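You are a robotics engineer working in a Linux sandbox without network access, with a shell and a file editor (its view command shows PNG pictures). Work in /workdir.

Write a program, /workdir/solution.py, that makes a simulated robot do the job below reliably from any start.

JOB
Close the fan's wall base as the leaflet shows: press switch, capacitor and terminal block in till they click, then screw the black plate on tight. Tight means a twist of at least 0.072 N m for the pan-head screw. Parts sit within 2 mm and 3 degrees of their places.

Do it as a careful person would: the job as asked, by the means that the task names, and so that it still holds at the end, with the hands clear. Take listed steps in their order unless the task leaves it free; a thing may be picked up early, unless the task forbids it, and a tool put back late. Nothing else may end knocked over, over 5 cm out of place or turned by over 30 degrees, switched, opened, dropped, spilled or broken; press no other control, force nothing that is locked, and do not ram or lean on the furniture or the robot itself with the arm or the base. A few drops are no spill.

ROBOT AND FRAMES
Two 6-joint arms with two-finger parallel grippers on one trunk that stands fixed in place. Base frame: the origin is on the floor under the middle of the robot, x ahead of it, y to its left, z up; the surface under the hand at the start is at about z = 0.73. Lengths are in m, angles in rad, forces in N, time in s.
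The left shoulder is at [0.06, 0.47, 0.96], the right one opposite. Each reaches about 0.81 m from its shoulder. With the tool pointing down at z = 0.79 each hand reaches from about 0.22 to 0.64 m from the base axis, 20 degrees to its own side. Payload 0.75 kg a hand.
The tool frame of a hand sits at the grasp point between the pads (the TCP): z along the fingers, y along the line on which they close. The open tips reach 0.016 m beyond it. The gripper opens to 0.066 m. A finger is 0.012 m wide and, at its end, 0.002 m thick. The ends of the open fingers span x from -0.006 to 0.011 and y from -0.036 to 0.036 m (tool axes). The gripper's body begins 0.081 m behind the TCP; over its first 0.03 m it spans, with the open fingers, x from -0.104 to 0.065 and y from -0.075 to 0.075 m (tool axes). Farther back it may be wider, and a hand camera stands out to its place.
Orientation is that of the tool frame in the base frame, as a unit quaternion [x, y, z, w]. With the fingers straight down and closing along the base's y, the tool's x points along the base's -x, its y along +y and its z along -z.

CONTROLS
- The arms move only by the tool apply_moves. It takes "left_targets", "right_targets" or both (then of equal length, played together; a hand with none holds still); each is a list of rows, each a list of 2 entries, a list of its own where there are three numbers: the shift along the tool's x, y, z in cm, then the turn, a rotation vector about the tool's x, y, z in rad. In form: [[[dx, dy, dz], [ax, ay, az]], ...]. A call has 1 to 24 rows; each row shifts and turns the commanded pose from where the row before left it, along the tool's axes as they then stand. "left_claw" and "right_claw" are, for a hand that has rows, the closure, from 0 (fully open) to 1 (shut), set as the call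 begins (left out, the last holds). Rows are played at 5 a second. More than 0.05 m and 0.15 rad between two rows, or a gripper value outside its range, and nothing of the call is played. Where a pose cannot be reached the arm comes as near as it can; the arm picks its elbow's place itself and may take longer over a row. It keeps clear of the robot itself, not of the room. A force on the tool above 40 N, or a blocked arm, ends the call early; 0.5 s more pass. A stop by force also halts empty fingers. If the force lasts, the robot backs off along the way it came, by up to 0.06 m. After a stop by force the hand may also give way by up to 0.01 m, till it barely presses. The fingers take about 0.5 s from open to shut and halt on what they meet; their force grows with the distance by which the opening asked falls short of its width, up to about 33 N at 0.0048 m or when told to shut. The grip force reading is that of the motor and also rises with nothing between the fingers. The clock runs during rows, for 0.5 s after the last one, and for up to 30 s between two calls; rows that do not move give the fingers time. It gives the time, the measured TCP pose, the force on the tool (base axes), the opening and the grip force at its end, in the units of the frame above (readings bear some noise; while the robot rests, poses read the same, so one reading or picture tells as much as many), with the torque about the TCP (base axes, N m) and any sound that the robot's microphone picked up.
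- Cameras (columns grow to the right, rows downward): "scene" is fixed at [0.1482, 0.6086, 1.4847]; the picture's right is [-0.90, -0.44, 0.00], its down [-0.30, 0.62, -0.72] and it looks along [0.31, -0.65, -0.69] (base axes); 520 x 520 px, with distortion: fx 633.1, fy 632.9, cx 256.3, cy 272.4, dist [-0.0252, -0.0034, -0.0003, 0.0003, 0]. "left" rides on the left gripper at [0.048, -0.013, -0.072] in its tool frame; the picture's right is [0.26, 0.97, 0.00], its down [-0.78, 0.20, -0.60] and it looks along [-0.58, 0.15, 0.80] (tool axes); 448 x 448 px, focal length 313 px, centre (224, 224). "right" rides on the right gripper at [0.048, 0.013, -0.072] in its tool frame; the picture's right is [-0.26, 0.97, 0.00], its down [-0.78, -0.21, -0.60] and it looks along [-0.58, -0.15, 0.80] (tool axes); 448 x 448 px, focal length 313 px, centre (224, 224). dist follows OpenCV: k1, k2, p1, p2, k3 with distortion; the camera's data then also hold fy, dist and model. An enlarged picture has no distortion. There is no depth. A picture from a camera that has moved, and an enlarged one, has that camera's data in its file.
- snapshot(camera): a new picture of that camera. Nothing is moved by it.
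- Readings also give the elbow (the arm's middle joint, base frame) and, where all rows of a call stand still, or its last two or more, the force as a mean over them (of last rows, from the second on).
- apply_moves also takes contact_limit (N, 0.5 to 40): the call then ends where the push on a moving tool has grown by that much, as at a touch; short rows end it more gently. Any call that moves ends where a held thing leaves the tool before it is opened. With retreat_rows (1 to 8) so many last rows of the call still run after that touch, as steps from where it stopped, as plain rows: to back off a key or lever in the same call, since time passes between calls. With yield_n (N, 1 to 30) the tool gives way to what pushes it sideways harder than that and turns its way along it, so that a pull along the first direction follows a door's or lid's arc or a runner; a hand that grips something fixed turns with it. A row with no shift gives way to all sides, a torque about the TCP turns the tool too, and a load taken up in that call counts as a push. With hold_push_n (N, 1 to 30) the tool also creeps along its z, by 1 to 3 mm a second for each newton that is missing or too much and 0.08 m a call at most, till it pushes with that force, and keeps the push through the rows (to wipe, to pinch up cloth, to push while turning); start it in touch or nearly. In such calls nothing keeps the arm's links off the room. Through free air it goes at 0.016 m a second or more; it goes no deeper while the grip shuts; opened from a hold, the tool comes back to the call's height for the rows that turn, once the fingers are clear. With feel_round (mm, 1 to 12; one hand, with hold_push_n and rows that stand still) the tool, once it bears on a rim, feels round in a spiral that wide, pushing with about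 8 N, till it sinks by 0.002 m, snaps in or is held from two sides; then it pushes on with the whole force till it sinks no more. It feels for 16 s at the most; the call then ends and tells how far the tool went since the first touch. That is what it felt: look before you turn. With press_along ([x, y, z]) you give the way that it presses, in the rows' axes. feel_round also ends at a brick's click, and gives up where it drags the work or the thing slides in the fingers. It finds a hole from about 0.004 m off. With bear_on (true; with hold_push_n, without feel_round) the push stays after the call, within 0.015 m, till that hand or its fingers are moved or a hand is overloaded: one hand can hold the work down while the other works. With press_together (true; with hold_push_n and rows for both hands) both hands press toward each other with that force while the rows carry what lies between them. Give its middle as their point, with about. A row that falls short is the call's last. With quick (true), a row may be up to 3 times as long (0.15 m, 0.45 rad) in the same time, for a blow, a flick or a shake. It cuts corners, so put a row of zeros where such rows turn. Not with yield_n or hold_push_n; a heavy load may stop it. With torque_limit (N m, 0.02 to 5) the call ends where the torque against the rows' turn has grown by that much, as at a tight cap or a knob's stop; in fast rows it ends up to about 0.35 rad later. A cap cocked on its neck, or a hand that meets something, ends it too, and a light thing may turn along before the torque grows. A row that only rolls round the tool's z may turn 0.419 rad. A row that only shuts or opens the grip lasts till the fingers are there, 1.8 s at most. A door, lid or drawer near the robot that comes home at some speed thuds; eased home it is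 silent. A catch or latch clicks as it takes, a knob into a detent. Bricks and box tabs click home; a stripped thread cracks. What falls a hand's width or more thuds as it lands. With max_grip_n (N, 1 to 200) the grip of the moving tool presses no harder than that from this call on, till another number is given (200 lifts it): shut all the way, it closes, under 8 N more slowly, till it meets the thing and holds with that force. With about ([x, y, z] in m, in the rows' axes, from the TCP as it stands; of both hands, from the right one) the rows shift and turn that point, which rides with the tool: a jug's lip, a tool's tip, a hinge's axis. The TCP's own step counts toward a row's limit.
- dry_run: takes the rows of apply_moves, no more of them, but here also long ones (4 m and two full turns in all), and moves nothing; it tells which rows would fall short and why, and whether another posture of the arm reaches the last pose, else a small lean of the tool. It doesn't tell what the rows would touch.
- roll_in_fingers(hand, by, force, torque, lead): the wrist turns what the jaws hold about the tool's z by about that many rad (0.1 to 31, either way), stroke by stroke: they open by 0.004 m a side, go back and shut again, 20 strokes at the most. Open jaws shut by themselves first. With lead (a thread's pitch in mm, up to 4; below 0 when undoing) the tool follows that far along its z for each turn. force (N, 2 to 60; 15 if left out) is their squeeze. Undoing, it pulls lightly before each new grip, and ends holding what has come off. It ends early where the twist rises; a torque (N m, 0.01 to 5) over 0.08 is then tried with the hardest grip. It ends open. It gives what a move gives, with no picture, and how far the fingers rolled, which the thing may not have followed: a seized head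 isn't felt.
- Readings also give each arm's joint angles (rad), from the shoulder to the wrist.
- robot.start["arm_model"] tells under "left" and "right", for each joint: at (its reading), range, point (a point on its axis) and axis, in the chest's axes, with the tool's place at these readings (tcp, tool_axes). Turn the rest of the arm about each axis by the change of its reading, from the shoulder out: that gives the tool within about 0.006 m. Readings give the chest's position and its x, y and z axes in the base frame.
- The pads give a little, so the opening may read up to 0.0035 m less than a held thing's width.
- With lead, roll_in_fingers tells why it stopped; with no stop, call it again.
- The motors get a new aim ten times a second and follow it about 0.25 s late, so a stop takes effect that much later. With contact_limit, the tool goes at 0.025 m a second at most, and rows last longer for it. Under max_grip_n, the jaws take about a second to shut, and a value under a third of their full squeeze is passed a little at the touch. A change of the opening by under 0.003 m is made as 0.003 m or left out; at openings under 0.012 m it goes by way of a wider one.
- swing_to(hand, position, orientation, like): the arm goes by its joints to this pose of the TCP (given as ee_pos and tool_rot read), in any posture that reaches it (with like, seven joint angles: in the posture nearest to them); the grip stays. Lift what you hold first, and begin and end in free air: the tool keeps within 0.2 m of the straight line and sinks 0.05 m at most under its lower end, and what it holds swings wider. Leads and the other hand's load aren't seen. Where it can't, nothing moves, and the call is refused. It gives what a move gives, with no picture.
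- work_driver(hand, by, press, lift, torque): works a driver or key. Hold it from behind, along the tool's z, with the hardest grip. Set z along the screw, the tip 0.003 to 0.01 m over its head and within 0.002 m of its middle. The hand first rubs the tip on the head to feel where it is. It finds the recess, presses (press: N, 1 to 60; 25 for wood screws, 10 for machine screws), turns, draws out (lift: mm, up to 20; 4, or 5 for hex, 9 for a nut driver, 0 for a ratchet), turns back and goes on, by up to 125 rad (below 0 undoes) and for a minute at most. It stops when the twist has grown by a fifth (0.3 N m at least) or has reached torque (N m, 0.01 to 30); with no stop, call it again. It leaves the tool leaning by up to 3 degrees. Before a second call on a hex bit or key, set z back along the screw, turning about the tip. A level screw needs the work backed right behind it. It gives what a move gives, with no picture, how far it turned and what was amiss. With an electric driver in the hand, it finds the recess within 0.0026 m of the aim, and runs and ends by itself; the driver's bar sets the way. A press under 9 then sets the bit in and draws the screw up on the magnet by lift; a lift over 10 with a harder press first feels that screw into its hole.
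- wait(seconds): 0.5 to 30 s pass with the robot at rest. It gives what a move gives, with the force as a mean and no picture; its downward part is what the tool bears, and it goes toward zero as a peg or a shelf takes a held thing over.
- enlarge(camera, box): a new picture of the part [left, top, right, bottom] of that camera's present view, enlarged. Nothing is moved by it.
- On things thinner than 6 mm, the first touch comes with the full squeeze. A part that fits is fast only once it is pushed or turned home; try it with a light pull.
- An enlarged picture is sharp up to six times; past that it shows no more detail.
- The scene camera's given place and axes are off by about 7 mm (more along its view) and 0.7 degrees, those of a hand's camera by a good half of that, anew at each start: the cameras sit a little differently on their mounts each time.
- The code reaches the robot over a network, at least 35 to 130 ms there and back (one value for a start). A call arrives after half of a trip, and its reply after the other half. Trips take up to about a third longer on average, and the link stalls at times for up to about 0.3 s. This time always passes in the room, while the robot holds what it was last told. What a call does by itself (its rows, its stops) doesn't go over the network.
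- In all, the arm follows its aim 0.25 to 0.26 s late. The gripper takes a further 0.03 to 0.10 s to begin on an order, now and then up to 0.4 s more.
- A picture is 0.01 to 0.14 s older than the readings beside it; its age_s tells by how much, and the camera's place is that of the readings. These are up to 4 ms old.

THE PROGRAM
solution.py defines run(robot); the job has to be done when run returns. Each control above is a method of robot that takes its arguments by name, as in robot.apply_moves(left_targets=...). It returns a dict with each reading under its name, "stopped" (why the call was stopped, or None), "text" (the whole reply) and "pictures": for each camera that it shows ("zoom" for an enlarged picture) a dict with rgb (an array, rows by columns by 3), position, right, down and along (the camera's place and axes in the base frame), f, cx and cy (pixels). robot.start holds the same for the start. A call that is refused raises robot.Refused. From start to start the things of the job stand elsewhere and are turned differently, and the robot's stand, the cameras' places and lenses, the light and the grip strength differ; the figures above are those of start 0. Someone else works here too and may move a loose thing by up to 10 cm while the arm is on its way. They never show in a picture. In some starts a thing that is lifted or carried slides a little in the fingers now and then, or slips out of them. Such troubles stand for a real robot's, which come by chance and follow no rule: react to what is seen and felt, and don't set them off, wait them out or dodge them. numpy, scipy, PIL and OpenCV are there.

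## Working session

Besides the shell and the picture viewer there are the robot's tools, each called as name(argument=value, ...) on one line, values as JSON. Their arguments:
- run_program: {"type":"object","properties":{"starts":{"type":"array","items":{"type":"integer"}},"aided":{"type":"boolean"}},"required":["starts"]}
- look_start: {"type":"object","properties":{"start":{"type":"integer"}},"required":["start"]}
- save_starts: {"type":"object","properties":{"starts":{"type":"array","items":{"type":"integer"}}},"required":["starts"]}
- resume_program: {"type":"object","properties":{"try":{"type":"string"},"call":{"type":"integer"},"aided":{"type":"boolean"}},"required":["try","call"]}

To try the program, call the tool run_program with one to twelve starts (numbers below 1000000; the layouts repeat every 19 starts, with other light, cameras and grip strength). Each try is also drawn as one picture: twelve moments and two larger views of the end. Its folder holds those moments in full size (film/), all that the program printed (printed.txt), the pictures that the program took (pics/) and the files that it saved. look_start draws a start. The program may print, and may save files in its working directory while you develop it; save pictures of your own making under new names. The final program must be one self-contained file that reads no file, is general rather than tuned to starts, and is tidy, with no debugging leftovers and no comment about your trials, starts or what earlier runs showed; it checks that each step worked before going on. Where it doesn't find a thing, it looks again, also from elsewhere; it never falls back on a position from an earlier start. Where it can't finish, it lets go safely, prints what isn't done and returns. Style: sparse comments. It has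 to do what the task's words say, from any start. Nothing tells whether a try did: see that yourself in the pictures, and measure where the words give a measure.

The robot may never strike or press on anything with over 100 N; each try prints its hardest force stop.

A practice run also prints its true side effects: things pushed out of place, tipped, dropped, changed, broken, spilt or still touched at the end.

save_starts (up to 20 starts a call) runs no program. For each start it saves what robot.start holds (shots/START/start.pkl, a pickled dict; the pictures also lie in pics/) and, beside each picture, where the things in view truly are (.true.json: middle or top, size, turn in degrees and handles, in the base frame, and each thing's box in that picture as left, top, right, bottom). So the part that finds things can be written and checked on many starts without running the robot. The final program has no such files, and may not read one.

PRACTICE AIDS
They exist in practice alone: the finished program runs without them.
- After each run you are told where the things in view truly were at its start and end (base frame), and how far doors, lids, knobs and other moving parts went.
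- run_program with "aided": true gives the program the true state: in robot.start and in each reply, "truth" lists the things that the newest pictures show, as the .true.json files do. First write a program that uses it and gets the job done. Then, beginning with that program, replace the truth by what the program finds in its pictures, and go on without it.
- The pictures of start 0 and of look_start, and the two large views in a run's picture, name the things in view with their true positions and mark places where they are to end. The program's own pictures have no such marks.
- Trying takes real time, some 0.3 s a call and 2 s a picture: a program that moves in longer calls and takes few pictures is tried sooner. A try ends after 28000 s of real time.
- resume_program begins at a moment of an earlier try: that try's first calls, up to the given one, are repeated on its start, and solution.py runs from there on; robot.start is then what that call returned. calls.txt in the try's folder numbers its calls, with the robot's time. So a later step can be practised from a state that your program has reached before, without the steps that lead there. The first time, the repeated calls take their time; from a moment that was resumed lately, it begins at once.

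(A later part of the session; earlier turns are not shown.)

```bash
cd /workdir; cat lib/i_plate.py lib/i_screws.py
```

```text
# The plate, which the right arm handles. Its frame is the housing's once it is in place.

PLATE_MIDDLE = Z * PLATE_TOP * MM
LEANS = np.arange(-45, 46, 5) * DEG


def plate_edges(view, T):
    return [("dark", silhouette(view, T, LID, 5 * MM * view.scale(carry(T, PLATE_MIDDLE)))[0]), LID_EDGES[1]]


def far_plate_edges(view, T):
    """The edges of a plate in the housing that the rim does not hide."""
    edge = LID_EDGES[0][1]
    away = (np.cross(Z, edge[:, 3:]) * unit(carry(inv(T), view.pose[:3, 3]) - edge[:, :3])).sum(1) > 0.15
    return [("dark", edge[away]), LID_EDGES[1]]


def fit_plate(views, T, sigmas, widest, edges=plate_edges):
    """Fit the plate, whose spread is given about its middle."""
    lever = np.eye(6)
    lever[:3, 3:] = np.cross(PLATE_MIDDLE, np.eye(3)).T
    return fit(edges, views, T, lever @ np.diag(sigmas) ** 2 @ lever.T, np.geomspace(widest, 0.7 * MM, 8))


def grips_across(spot, across):
    """Tool poses with the fingertips at a spot given in mm, closing along a level direction, at many leans."""
    return np.array([frame(np.array(spot) * MM, leaning(across + np.pi / 2, lean, roll)) @ frame(-TIP)
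                     for lean in LEANS for roll in (0, np.pi)])


class Plate:
    def __init__(self, bench):
        self.bench, self.rig, self.arm = bench, bench.rig, bench.rig.right
        self.hold = None

    def spot(self, near):
        """Look for the plate about a place."""
        shot = self.rig.look(self.arm, near, 0.3)
        view = shot.whole()
        poses = [flat_frame(*near[:2], yaw, near[2] - PLATE_TOP * MM) for yaw in np.arange(0, 360, 5) * DEG]
        guess, score = match_level(view, LID[:1], "dark", poses, PLATE_TOP * MM, 0.12, 3 * MM)
        fits = [fit_plate([view], guess, (0.005, 0.005, 0.003 * k, 0.03 * k, 0.03 * k, 0.05), (5 + 3 * k) * MM) for k in (1, 5)]
        pose, _, share = max(fits, key=lambda result: result[2])
        keep(self.rig, shot, "plate", pose=pose)  # dbg
        log("plate spot", twist(pose), "score %.2f share %.2f" % (score, share))  # dbg
        return pose if share > 0.5 else None

    def locate(self):
        rig, bench = self.rig, self.bench
        places = [carry(rig.board, (x, y, 0.012)) for x, y in ((-0.03, -0.28), (-0.1, -0.22), (0.06, -0.3), (-0.08, -0.38))]
        places += [carry(rig.housing, (x, y, z)) for x, y, z in ((0, 0, 0.064), (0, -0.15, 0.04), (-0.12, -0.05, 0.02), (0.12, -0.05, 0.02))]
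        if bench.plate is not None:
            middle = carry(bench.plate, PLATE_MIDDLE)
            bench.plate = None
            bench.chart()
            places.insert(0, np.r_[middle[:2], min(middle[2], rig.world.level(middle + drum(55, (0,))).max() + 3 * MM)])
        for place in places:
            pose = self.spot(place)
            if pose is not None:
                views = [rig.look(self.arm, carry(pose, PLATE_MIDDLE), 0.24, side=side).whole() for side in ((-0.5, -0.5, 1), (0.3, 0.6, 1))]
                pose, _, share = fit_plate(views, pose, (0.005, 0.005, 0.008, 0.08, 0.08, 0.03), 6 * MM)
                log("plate", twist(pose) * 1000, "share %.2f" % share)  # dbg
                if share > 0.55:
                    bench.plate = pose
                    bench.chart()
                    return
        raise Trouble("the plate is nowhere to be seen")

    def grip_for(self, poses):
        """The grip on the hanger that suits these poses of the plate best, and its width."""
        grips = np.vstack([grips_across((0, 10, 65), across) for across in (0, np.pi / 2)])
        widths = np.repeat([0.03, 0.05], len(grips) // 2)
        slack = np.min([self.arm.slack(moved(pose @ grips, Z * rise)) for pose in poses for rise in (0, 0.07)], 0)
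        room = np.min([self.rig.world.rooms(pose @ grips, WIDEST)[1] for pose in poses], 0)
        ease = np.where((slack > 0.03) & (room > 4 * MM), np.minimum(slack, 0.2) + 0.2 * grips[:, 2, 2] ** 2 - 2 * widths, -1)
        return (grips[ease.argmax()], widths[ease.argmax()]) if ease.max() > -1 else None

    def check_hold(self):
        shot = Shot(self.rig, self.arm)
        view, expected = shot.whole(), shot.tool @ self.hold
        fits = [fit_plate([view], expected, np.array((MM, 2 * MM, MM, 0.05, 0.015, 0.02)) * k, 5 * MM * k) for k in (1, 3)]
        pose, _, share = fits[int(fits[1][2] > fits[0][2] + 0.1)]
        keep(self.rig, shot, "platehold", pose=pose)  # dbg
        log("plate hold", twist(inv(expected) @ pose) * 1000, "share %.2f gap %.1f" % (share, self.arm.gap / MM))  # dbg
        if share < 0.5 or self.arm.gap < 0.025:
            raise Trouble("the plate has slipped")
        self.hold = inv(shot.tool) @ pose
        self.arm.held = carry(self.hold, LID[0][::4, :3])

    def pick(self, grip, width):
        rig, arm, bench = self.rig, self.arm, self.bench
        rig.travel(arm, moved(bench.plate @ grip, Z * 0.05), gap=width + 0.015)
        rig.glide(arm, moved(bench.plate @ grip, Z * 0.018), pace=10 * MM, rest=1)
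        pose, _, share = fit_plate([Shot(rig, arm).whole()], bench.plate, (2 * MM, 2 * MM, MM, 0.01, 0.01, 0.015), 4 * MM)
        log("plate pregrasp", twist(inv(bench.plate) @ pose) * 1000, share)  # dbg
        if share < 0.5:
            raise Trouble("the plate is not where it was")
        if rig.lower(arm, carry(pose @ grip, TIP), within=1.2 * MM) > 4 * MM:
            raise Trouble("the fingers do not get round the plate's hanger")
        rig.jaws(arm, 0.0)
        if abs(arm.gap - width) > 4.5 * MM:
            raise Trouble("the fingers did not close on the plate's hanger")
        self.hold, bench.plate = inv(arm.pose()) @ pose, None
        bench.chart()
        rig.rise(arm, 0.07)
        self.check_hold()

    def let_go(self):
        rig, arm = self.rig, self.arm
        self.forget()
        rig.jaws(arm, arm.gap + 0.015)
        rig.rise(arm)

    def put_down(self, yaw):
        """Lay the plate on the free end of the board."""
        rig, arm = self.rig, self.arm
        tool = rig.board @ flat_frame(0, -0.3, yaw, (BOARD_TOP - BOSS_TOP) * MM) @ inv(self.hold)
        rig.travel(arm, moved(tool, Z * 0.04))
        rig.glide(arm, tool, pace=6 * MM, free=False)
        self.let_go()

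    def get_free(self):
        """After a mishap: lay the plate down if it is still held, else note where it was lost."""
        if self.hold is None:
            return
        if self.arm.gap > 0.02:
            self.rig.rise(self.arm, 0.03)
            self.put_down(yaw_of(inv(self.rig.board) @ self.arm.pose() @ self.hold))
        self.forget()

    def forget(self):
        if self.hold is not None:
            self.bench.plate, self.hold, self.arm.held = self.arm.pose() @ self.hold, None, None

    def lay_on(self):
        rig, arm, bench = self.rig, self.arm, self.bench
        rig.park(rig.left)
        if bench.plate is None or norm((inv(rig.housing) @ bench.plate)[:2, 3]) > 0.1:
            bench.find_housing(arm)
        self.locate()
        grip = self.grip_for([bench.plate, rig.housing])
        if grip is None:
            raise Trouble("the plate cannot be gripped where it lies")
        self.pick(*grip)
        rig.travel(arm, moved(rig.housing, Z * 0.04) @ inv(self.hold))
        if not any(self.sink(aside * MM) for aside in (0 * X, 0 * X, Y, X, -X)):
            raise Trouble("the plate does not go in between the rim")
        self.let_go()
        if not self.lies_in():
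            raise Trouble("the plate does not lie inside the rim")

    def sink(self, aside):
        """Lower the held plate into the housing. Tells if it went in; if not, it is lifted again."""
        rig, arm = self.rig, self.arm
        self.check_hold()
        goal = rig.housing @ frame(aside)
        for _ in range(5):
            rig.glide(arm, moved(goal, Z * 0.02) @ inv(self.hold))
            rig.glide(arm, moved(goal, Z * 0.012) @ inv(self.hold), pace=4 * MM, rest=1)
            off = twist(inv(goal) @ arm.pose() @ self.hold)
            log("plate hover", off * 1000)  # dbg
            if abs(off[5]) < 0.005 and norm(off[3:5]) < 0.015:
                break
        middle, seated = carry(self.hold, PLATE_MIDDLE), arm.joints(goal @ inv(self.hold))
        rig.settle(arm, carry(goal, PLATE_MIDDLE + Z * 9 * MM), middle, 0.6 * MM)
        rig.settle(arm, carry(goal, PLATE_MIDDLE + Z * 5.5 * MM), middle, 0.6 * MM, 3, 0.3)
        log("plate low", twist(inv(rig.housing) @ arm.pose() @ self.hold) * 1000)  # dbg
        rig.lean_on(arm, np.outer((2, 5), -Z), middle, seated, 2)
        for sideways, highest in ((2, 1.5), (3.5, 1.8), (None, 3)):
            log("plate lean", twist(inv(rig.housing) @ arm.pose() @ self.hold) * 1000)  # dbg
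            if carry(arm.pose(), middle)[2] < TABLE + (PLATE_TOP + highest) * MM:
                rig.lean_on(arm, -Z * 2, middle)
                return True
            if sideways:
                rig.wiggle(arm, 4, middle, seated, sideways)
        rig.rise(arm, 0.035, 5 * MM)
        return False

    def lies_in(self):
        """See from three sides whether the plate lies down inside the rim."""
        rig, bench = self.rig, self.bench
        views, sights = [], []
        rig.unsettle(2 * MM, 0.01, MM)
        for side in ((-1, 0, 1), (0.6, -0.7, 1), (0.4, 0.8, 1)):
            shot = rig.look(self.arm, carry(rig.housing, PLATE_MIDDLE), 0.24, side=side, avoid=sights)
            views.append(shot.whole())
            sights.append(views[-1].pose[:3, 2])
            rig.register(shot, lambda view, T: CLOSED_EDGES[:1])
            views[-1].pose = inv(rig.housing) @ views[-1].pose
            keep_view(views[-1], "seat", LID_EDGES[0][1][:, :3])  # dbg
        pose, _, share = fit_plate(views, np.eye(4), (2 * MM, 2 * MM, 3 * MM, 0.05, 0.05, 0.02), 4 * MM, far_plate_edges)
        heights = carry(pose, LID_EDGES[0][1][:, :3])[:, 2] / MM - PLATE_TOP
        log("plate seat", twist(pose) * 1000, "share %.2f heights %.1f %.1f" % (share, heights.min(), heights.max()))  # dbg
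        bench.closed = share > 0.5 and heights.max() < 2.5
        bench.plate = None if bench.closed else rig.housing @ pose
        bench.chart()
        rig.park(self.arm)
        return bench.closed
# The screws: dropped into their holes by the left hand, then turned between the fingertips

TIGHT = 0.072
LEAD = 0.8 * MM / (2 * np.pi)
HEAD_TOP, HEAD_HEIGHT, SCREW_TIP = 8 * MM, 4.2 * MM, -8.2 * MM
STANDING = 4.8 * MM
HOLE_EDGES = [("any", arc(0 * Z, 3, 24))]
RING_EDGES = [("any", np.vstack([arc(8 * Z, 3.6, 32), arc(8 * Z, 2.85, 28)]))]
ROUND_HEAD = 15 * MM
WRIST = 2.85


def screw_at(boss, height):
    """The pose of an upright screw whose head is some way above the plate."""
    return frame(np.array([*boss, PLATE_TOP]) * MM + Z * (height + HEAD_HEIGHT - HEAD_TOP))


def recess(view, pose):
    """The look of a head's recess, as a unit vector."""
    points, uv = overhead(view, carry(pose, Z * HEAD_TOP), 2.6 * MM, 0.1 * MM)
    patch = sample(np.log(view.rgb.mean(2) + 20), uv)
    patch = (blur(patch, 1) - blur(patch, 5))[norm(points - points.mean((0, 1))) < 2.4 * MM]
    return unit(patch - patch.mean())


class Screws:
    def __init__(self, bench, hand):
        self.bench, self.rig, self.hand = bench, bench.rig, hand
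        self.twists = {}

    def side_views(self, hole):
        """Views of the held screw, each placed by the hole that it shows; the tool's pose in them; the right camera's pose."""
        rig, tool = self.rig, self.rig.left.pose()
        views, sights, good = [], [], []
        across = tool[:3, 1] * np.sign(tool[:3, 1] @ (rig.right.shoulder - hole))
        ahead = unit(tool[:3, 2] * (1, 1, 0))
        for side in (None, across + 0.7 * Z, across + 1.2 * ahead + Z, ahead + Z, across - 0.6 * ahead + Z):
            shot = Shot(rig, rig.left) if side is None else rig.look(rig.right, hole, 0.17, side=side, avoid=sights)
            view, now = shot.zoom(hole + Z * 0.009, 0.022), rig.left.pose()
            sights.append(unit(hole - view.pose[:3, 3]))
            view.hide_fingers(now, rig.left.gap, 0.7 * MM if side is None else 0)
            fingers, view.hidden = view.hidden, view.hidden | view.mask([carry(now @ self.hand.hold, solid) for solid in SCREW.solids])
            score, guess = match([view], lambda *_: HOLE_EDGES, [frame(hole)], 5 * MM, (5 * MM, 5 * MM, 0), 0.25 * MM)[0]
            seen, _, share = fit(lambda *_: HOLE_EDGES, [view], guess, spread_of(MM, 0.01), np.array([0.6, 0.4, 0.3, 0.2]) * MM, floor=0.01)
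            share *= view.shows(view.project(carry(seen, HOLE_EDGES[0][1][:, :3]))).mean() ** 0.5
            log("hole", shot.arm.side, (seen[:3, 3] - hole) * 1000, sights[-1], "score %.2f share %.2f" % (score, share))  # dbg
            keep_view(view, "hole", carry(seen, HOLE_EDGES[0][1][:, :3]), pose=seen)  # dbg
            if share > 0.72:
                view.pose, view.hidden = tool @ inv(now) @ moved(view.pose, hole - seen[:3, 3]), fingers * (side is None)
                views.append(view)
                good.append(sights[-1])
            if any(angle(a, b) > 35 * DEG for a in good for b in good):
                return views, tool, moved(shot.tool @ shot.arm.lens(), hole - seen[:3, 3])
        raise Trouble("a hole in the plate cannot be seen")

    def insert(self, boss):
        rig, hand, arm = self.rig, self.hand, self.rig.left
        goal = hand.fetch(SCREW, lambda: [rig.housing @ screw_at(boss, 6 * MM) @ spin for spin in SCREW.spins])
        hole = carry(rig.housing, np.array([*boss, PLATE_TOP]) * MM)
        hand.bring(goal, 19 * MM)
        offset = np.zeros(3)
        for _ in range(6):
            rig.settle(arm, hole + offset + Z * 11 * MM, carry(hand.hold, Z * SCREW_TIP), 1.5 * MM, 2)
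            views, tool, camera = self.side_views(hole)
            seen, share = SCREW.search_in_fingers(views, moved(tool @ hand.hold, -offset), tool, spread_of(2 * MM, 0.12))
            [keep_view(view, "side", carry(seen, SCREW.corners), pose=seen) for view in views]  # dbg
            log("side", (carry(seen, Z * SCREW_TIP) - hole) * 1000, "believed", (carry(tool @ hand.hold, Z * SCREW_TIP) - offset - hole) * 1000, seen[:3, 2], "share %.2f" % share)  # dbg
            if share < 0.4:
                raise Trouble("the screw cannot be seen in the fingers")
            offset = carry(tool @ hand.hold, Z * 5 * MM) - carry(seen, Z * 5 * MM)
            hand.hold = inv(tool) @ moved(seen, offset)
            if angle(seen[:3, 2], Z) > 8 * DEG:
                upright = frame(goal[:3, 3], rot(np.cross(seen[:3, 2], Z)) @ seen[:3, :3])
                rig.glide(arm, moved(upright, offset + Z * 19 * MM) @ inv(hand.hold), pace=5 * MM, rest=1)
            elif self.dip(hole, offset, camera):
                hand.let_go()
                return
        raise Trouble("the screw does not go into its hole")

    def dip(self, hole, offset, camera):
        """Lower the held screw's tip into a hole that the arm meets at an offset. Tells if it went in; if not, it is lifted again."""
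        rig, arm = self.rig, self.rig.left
        tip = carry(self.hand.hold, Z * SCREW_TIP)
        rig.lower(arm, hole + offset + Z * 1.5 * MM, tip, 0.4 * MM)
        for depth in (1.2, 3.5, 6.5, 6.5):
            step = hole + offset - Z * depth * MM - carry(arm.pose(), tip)
            log("   dip", depth, step * 1000)  # dbg
            if depth > 4 and step[2] < -6 * MM or norm(step[:2]) > 2.5 * MM:
                break
            if step[2] < -MM:
                rig.creep(arm, step, tip, free=False)
        view = Shot(rig, rig.right).zoom(hole + Z * 0.008, 0.022)
        view.pose, felt = camera, moved(arm.pose() @ self.hand.hold, -offset)
        seen, _, share = SCREW.refine([view], felt, spread_of(0.7 * MM, 0.15), sunk=hole[2] + MM)
        miss = carry(felt, Z * SCREW_TIP) - hole
        keep_view(view, "in", carry(seen, SCREW.corners), pose=seen)  # dbg
        log("in", (carry(seen, Z * SCREW_TIP) - hole) * 1000, miss * 1000, seen[:3, 2], "share %.2f" % share)  # dbg
        if miss[2] < -4 * MM and share > 0.3 and norm((carry(seen, Z * SCREW_TIP) - hole)[:2]) < 2.5 * MM and seen[2, 2] > 0.97:
            return True
        rig.shift(arm, Z * 0.012, 4, free=False)
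        return False

    def is_in(self, boss):
        """Look from several sides whether a screw stands in a hole; if none does, look for it nearby."""
        rig, pose = self.rig, self.rig.housing @ screw_at(boss, STANDING / 2)
        for side in (Z, (-0.4, 0.3, 1), (0.2, 0.4, 1)):
            rig.look(rig.left, pose[:3, 3], 0.14, side=side)
            if self.find_head(rig.left, pose, 4 * MM):
                return True
        self.bench.recover(pose[:3, 3])
        return False

    def find_head(self, arm, pose, window=3 * MM):
        """A screw's pose by the ring on its head, and the look of its recess; None if it is not seen."""
        view = Shot(self.rig, arm).zoom(carry(pose, Z * HEAD_TOP), 0.012)

        def edges(view, T):
            return RING_EDGES + [("any", *silhouette(view, T, SCREW.solids[:1], 8))]

        guess = match([view], edges, [pose], 0.012, (window, window, 0), 0.2 * MM)[0][1]
        sight = unit(carry(guess, Z * HEAD_TOP) - view.pose[:3, 3])
        reaches = np.array([0.5, 0.4, 0.3, 0.25, 0.2, 0.15]) * MM
        fits = [fit(lambda *_: RING_EDGES, [view], moved(guess, sight * d * MM), spread_of(3 * MM, 0.02), reaches) for d in (0, -4, 4)]
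        seen, _, share = max(fits, key=lambda result: result[2])
        keep_view(view, "head", carry(seen, RING_EDGES[0][1][:, :3]), pose=seen)  # dbg
        log("head", (seen - pose)[:3, 3] * 1000, "share %.2f" % share)  # dbg
        return (frame(carry(seen, Z * HEAD_TOP) - Z * HEAD_TOP), recess(view, seen)) if share > 0.62 else None

    def roll(self, arm, to, gap, push=0.0):
        """Set the fingers, then roll the wrist alone to an angle that grows clockwise, bearing down meanwhile."""
        idle = arm.aim(arm.q)
        bearing = arm.bearing(arm.q, -Z * push, Z * TIP[2])
        commands = [idle] * (2 if gap else 3) + [bearing] + [np.r_[command[:5], arm.sign * to] for command in (bearing, idle)]
        reply = self.rig.play({arm: commands}, gap=gap)
        arm.lead = np.zeros(6)
        return reply

    def feel(self, arm, by, steps):
        """Roll the wrist slowly on; gives the mean torque against it."""
        torques = []
        for _ in range(steps):
            commands = [arm.command + np.eye(6)[5] * arm.sign * by / steps * k / 3 for k in (1, 2, 3)]
            torques.append(self.rig.play({arm: commands})[arm.side + "_ft_torque"][2])
        return np.mean(torques[1:])

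    def straddle(self, boss):
        """Put the nearer hand round a head.

        Gives the arm, the screw's pose, the plate's level as felt, and the middle and length of the wrist's sweep
        within which lowered fingers keep off the rim.
        """
        rig = self.rig
        pose, outward = rig.housing @ screw_at(boss, STANDING / 2), np.array(boss) - (0, 60.5 if boss[1] > 0 else -84.5)
        tool = frame(carry(pose, Z * 0.002), leaning(yaw_of(rig.housing) + np.arctan2(outward[1], outward[0]), 0))
        arm = min(rig.arms, key=lambda arm: norm(arm.shoulder - tool[:3, 3]))
        inward = arm.sign * (arm.solve(tool) - arm.errors[:6])[5]
        first, last = max(inward - 1.4, -WRIST), min(inward + 1.4, WRIST)
        tool = tool @ turn(Z * ((first + last) / 2 - inward))
        rig.park(rig.other(arm))
        rig.travel(arm, moved(tool, Z * 0.055), gap=ROUND_HEAD)
        rig.glide(arm, moved(tool, Z * (TIP[2] + 0.013)), pace=8 * MM, rest=1)
        for to in ((first + last) / 2, first, last):
            self.roll(arm, to, ROUND_HEAD)
            found = self.find_head(arm, pose, 6 * MM)
            if found:
                break
        else:
            raise Trouble("a screw's head cannot be seen")
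        self.roll(arm, (first + last) / 2, ROUND_HEAD)
        pose, tips = found[0], Z * TIP[2]
        level = np.r_[pose[:2, 3], TABLE + PLATE_TOP * MM]
        rig.lower(arm, level + Z * 4 * MM, tips)
        rig.lean_on(arm, -Z * 5, tips, arm.joints(moved(arm.pose(), level - carry(arm.pose(), tips))))
        floor = carry(arm.pose(), tips)[2]
        log("floor", arm.side, (floor - level[2]) / MM, "head over it", (pose[2, 3] + HEAD_TOP - HEAD_HEIGHT - floor) / MM, first, last)  # dbg
        rig.lean_on(arm, Z * 0.5, tips)
        rig.settle(arm, np.r_[pose[:2, 3], floor + 3.5 * MM], tips, height=1)
        return arm, pose, floor, (first + last) / 2, last - first

    def tighten(self, boss):
        """Run a screw down stroke by stroke, then turn on till it has held against the hardest grip several times."""
        rig = self.rig
        arm, pose, floor, middle, sweep = self.straddle(boss)
        idle = self.feel(arm, 0.4, 8)
        before, stalls, unseen, twists = None, 0, 0, []
        height = pose[2, 3] + HEAD_TOP - HEAD_HEIGHT - floor
        for count in range(70):
            strokes = [(0, 2 * WRIST, 1.9), (middle, 0.75 * np.pi, 0.65 if sweep > 2.3 else 9), (middle, 1.14, 0.5)]
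            centre, length = next(((c, a) for c, a, least in strokes if height > least * MM and not stalls), (middle, np.pi / 4))
            last = length == np.pi / 4
            self.roll(arm, centre - length / 2, ROUND_HEAD)
            found = self.find_head(arm, pose)
            unseen = 0 if found else unseen + 1
            if unseen > 3:
                raise Trouble("a screw's head cannot be seen")
            pose, look = found or (pose, None)
            height = pose[2, 3] + HEAD_TOP - HEAD_HEIGHT - floor
            likeness = 0 if before is None or look is None else before @ look
            stalls += likeness > 0.35 and (last or height < 1.2 * MM)
            log("stroke %.2f height %.2f like %.2f stalls %d" % (length, height / MM, likeness, stalls), twists, screw_truth(pose))  # dbg
            if stalls >= 6 and np.max(twists, initial=0) >= TIGHT or stalls >= 11:
                break
            level = max(height + 0.3 * MM, 2.9 * MM) if length > np.pi else max(height, 0) + 0.7 * MM
            if rig.settle(arm, np.r_[pose[:2, 3], floor + level], np.array([(2 if last else 0.7) * MM, 0, TIP[2]]), height=1.2) > 2 * MM:
                log("   not there")  # dbg
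                rig.reset(arm)
                before = None
                continue
            log("   at", (carry(arm.pose(), Z * TIP[2]) - np.r_[pose[:2, 3], floor]) * 1000)  # dbg
            try:
                if last and stalls:
                    self.roll(arm, centre - length / 2, 0.0)
                    twists.append(self.feel(arm, length, 5) - idle)
                else:
                    self.roll(arm, centre + length / 2, 0.0, min(2.5 + count / 3, 6) * (length > np.pi and height > 3.5 * MM))
            except Trouble as trouble:
                log("stroke:", trouble)  # dbg
                look = None
            log("   grip %.1f" % (arm.gap / MM), (carry(arm.pose(), Z * TIP[2]) - np.r_[pose[:2, 3], floor]) * 1000)  # dbg
            before = look if 6.8 * MM < arm.gap < 9 * MM else None
            height -= length * LEAD
        rig.rise(arm)
        if stalls < 6 or height > 2 * MM:
            raise Trouble("a screw does not go home")
        self.twists[boss] = max(twists, default=0.0)
        self.bench.fitted.append(Thing(SCREW, screw_at(boss, 0)))
        self.bench.chart()
        if arm is rig.right:
            rig.park(arm)
```

```bash
cd /workdir; cat lib/e_world.py; cat ed.py mk.py; cat tmp/t61.py; cat tmp/t59.py
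```

```text
# What stands in the way

def hull_points(corners, spacing):
    """Points on the faces of a box."""
    low, high = corners.min(0), corners.max(0)
    grid = np.array(list(itertools.product(*(np.linspace(a, b, 2 + int((b - a) / spacing)) for a, b in zip(low, high)))))
    return grid[(np.isclose(grid, low) | np.isclose(grid, high)).any(1)]


def finger_points(gap):
    """Points on the fingers' ends, and on the rest of them."""
    ends, rest = [], []
    for side in (-1, 1):
        sections = finger_sections(gap, side)
        rings = np.concatenate([sections, (sections[:, [0, 1, 3, 2]] + sections[:, [1, 3, 2, 0]]) / 2], 1)
        ends += list(np.linspace(rings[0], rings[1], 12))
        rest += list(rings[1:]) + list((rings[1:-1] + rings[2:]) / 2)
    return np.vstack(ends), np.vstack(rest)


GRIPPER = (box((-27, 20), (-75, 75), (-81, -112)), box((-104, -58), (-32, 32), (-90, -135)),
           box((40, 64), (-24, 24), (-70, -92)))
BODY = np.vstack([hull_points(corners, 0.016) for corners in GRIPPER])
BULK = np.vstack([*GRIPPER, box((4,), (-25, 25), (10, -35))])


class World:
    """A map of heights over the table."""

    ORIGIN, CELLS = np.array([0.0, -0.8]), (1600, 1000)

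    def __init__(self):
        self.heights = np.full(self.CELLS, TABLE, np.float32)
        self.add(box((0, 185), (-600, 600), (855,)))
        self.ground = self.heights
        self.finish()

    def cells(self, points):
        return (points[..., :2] - self.ORIGIN) / MM

    def add(self, corners, wall=0):
        """Raise the map to the top of a convex solid, or of a wall of some mm along its outline."""
        uv = self.cells(corners)
        low = np.clip(uv.min(0) - wall - 2, 0, None).astype(int)
        patch = self.heights[low[1]:max(int(uv[:, 1].max()) + wall + 3, 0), low[0]:max(int(uv[:, 0].max()) + wall + 3, 0)]
        if patch.size:
            mask, hull = np.zeros(patch.shape, np.uint8), cv2.convexHull(np.round((uv - low) * 8).astype(np.int32))
            if wall:
                cv2.polylines(mask, [hull], True, 1, wall - 1, shift=3)
            else:
                cv2.fillConvexPoly(mask, hull, 1, shift=3)
            patch[mask > 0] = np.maximum(patch[mask > 0], corners[:, 2].max())

    def finish(self):
        self.near, self.wide = (cv2.dilate(self.heights, np.ones((n, n), np.uint8)) for n in (3, 13))
        return self

    def level(self, points, heights=None):
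        uv = np.clip(self.cells(points) + 0.5, 0, np.array(self.CELLS[::-1]) - 1).astype(int)
        return (self.heights if heights is None else heights)[uv[..., 1], uv[..., 0]]

    def above(self, points, wide=False):
        return points[..., 2] - self.level(points, self.wide if wide else self.near)

    def rooms(self, tools, gap):
        """The height over the map of the fingers' ends, and of the rest of the gripper, at these poses."""
        ends, rest = finger_points(gap)
        return self.above(carry(tools, ends)).min(1), self.above(carry(tools, np.vstack([rest, BODY])), True).min(1)

    def room(self, tools, gap):
        ends, rest = self.rooms(tools, gap)
        return np.minimum(ends, rest - 4 * MM)

    def hides(self, point, sights):
        """Which sights to a point the map blocks."""
        return (self.above(point - sights[:, None] * np.arange(24, 120, 3)[:, None] * MM, True) < 0).any(1)
def sub(p,*pairs):
    p='/workdir/lib/'+p if '/' not in p else p; s=open(p).read()
    for a,b in zip(pairs[::2],pairs[1::2]):
        assert s.count(a)==1,(p,a,s.count(a)); s=s.replace(a,b)
    open(p,'w').write(s)
def redef(p,name,text):
    """replace a def/class (by its header start) with text"""
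    p='/workdir/lib/'+p if '/' not in p else p; L=open(p).read().split('\n'); i=[k for k,l in enumerate(L) if l.lstrip().startswith(name)]; assert len(i)==1,(name,i); i=i[0]
    ind=len(L[i])-len(L[i].lstrip()); j=i+1
    while j<len(L) and (not L[j].strip() or len(L[j])-len(L[j].lstrip())>ind): j+=1
    while not L[j-1].strip(): j-=1
    if not text.strip():
        while j<len(L) and not L[j].strip(): j+=1
        L[i:j]=[]
    else: L[i:j]=text.strip('\n').split('\n')
    open(p,'w').write('\n'.join(L).rstrip('\n')+'\n')
"""mk.py [--final] [extra files]: concatenates lib/[a-y]_*.py (+extras) into solution.py (or OUT=...)"""
import sys,glob,re,os
args=sys.argv[1:]; final='--final' in args; args=[a for a in args if a!='--final']
ck=[a for a in args if a.endswith('.ck')]; args=[a for a in args if a not in ck]
files=sorted(glob.glob('/workdir/lib/[a-y]_*.py'))+([] if final else ['/workdir/lib/z_dev.py'])+args
out='\n'.join(open(f).read().rstrip('\n')+'\n\n' for f in files)
import base64
if not final: out+='STATE=%r\n'%(base64.b64encode(open(ck[0],'rb').read()) if ck else None)
if final: out=''.join(l for l in out.splitlines(True) if not l.rstrip().endswith('# dbg'))
open(os.environ.get('OUT','/workdir/solution.py'),'w').write(out.rstrip('\n')+'\n')
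from sv import *
LOGF[0]=open('/dev/null','w'); ims=[]
for s,xy in [(3,(536,84)),(4,(569,19)),(8,(577,89)),(5,(625,275)),(8,(571,138)),(15,(396,211)),(17,(616,184)),(12,(622,64)),(18,(565,30)),(1,(564,181)),(6,(560,121)),(18,(443,203))]:
    job,shots,things=load(s); rig,bench,hand=job.rig,job.bench,job.hand; rig.places=shots[-1]['places']; arm=rig.left
    L=[d for d in pickle.load(open('loc%d.pkl'%s,'rb')) if d['share']>.4]
    bench.loose=[Thing(KINDS[d['kind']],d['pose']) for d in L]
    th=min(bench.loose,key=lambda t:norm(t.place[:2]*1000-xy)); kind=th.kind
    if kind is SCREW: bench.loose=[t for t in bench.loose if t.kind is SCREW]
    bench.chart(th); th.pose=bench.grounded(kind,th.pose)
    def best():
        g,w,e=hand.pinch(th); return '%.2f w%.0f lean %.0f'%(e,w/MM,np.degrees(np.arccos(-(th.pose@g)[2,2])))
    a=best()
    rig.places=rig.places.copy(); rig.places[:,1]+=bench.home[1,3]-rig.places[1,1]; bench.loose=[th]; bench.chart(th); b=best()
    rig.world=World(); c=best()
    print(s,kind.name,xy,'dist %.3f'%norm((th.place-arm.shoulder)[:2]),'now',a,'| before y-drag',b,'| bare',c)
from sv import *
import io
cv2.setNumThreads(1)
for s in range(int(sys.argv[1]),19,2):
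    job,shots,things=load(s); rig,bench,hand=job.rig,job.bench,job.hand; rig.places=shots[-1]['places']
    L=[d for d in pickle.load(open('loc%d.pkl'%s,'rb')) if d['share']>.4]
    bench.loose=[Thing(KINDS[d['kind']],d['pose']) for d in L]; msg=[]
    for kind in (*PARTS,SCREW):
        for n,th in enumerate([t for t in bench.loose if t.kind is kind]):
            LOGF[0]=f=io.StringIO(); bench.chart(th); th.pose=bench.grounded(kind,th.pose)
            goals=[rig.housing@screw_at(BOSSES[n],6*MM)@sp for sp in SCREW.spins] if kind is SCREW else [moved(rig.housing@kind.seat@sp,Z*3*MM) for sp in kind.spins]
            t0=time.time()
            try: pose,k,put=hand.plan(th,goals,.5); e=''
            except Trouble: e='FAIL'
            w=f.getvalue().split('\n')[1].split('direct')[1].split()
            msg.append('%s%s d%s c%s h%s l%s %s°'%(kind.name[:3],e,w[0],w[2],w[4],w[6],w[8])+(' @%s'%(th.place*1000).astype(int) if float(w[2])<.2 else ''))
            bench.loose.remove(th)
            if kind is not SCREW: bench.fitted.append(Thing(kind,kind.seat))
        if kind is TERMINAL: bench.closed=True; bench.plate=None
    print(s,' | '.join(msg).replace('0.','.').replace('1.00','1'),flush=True)
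```

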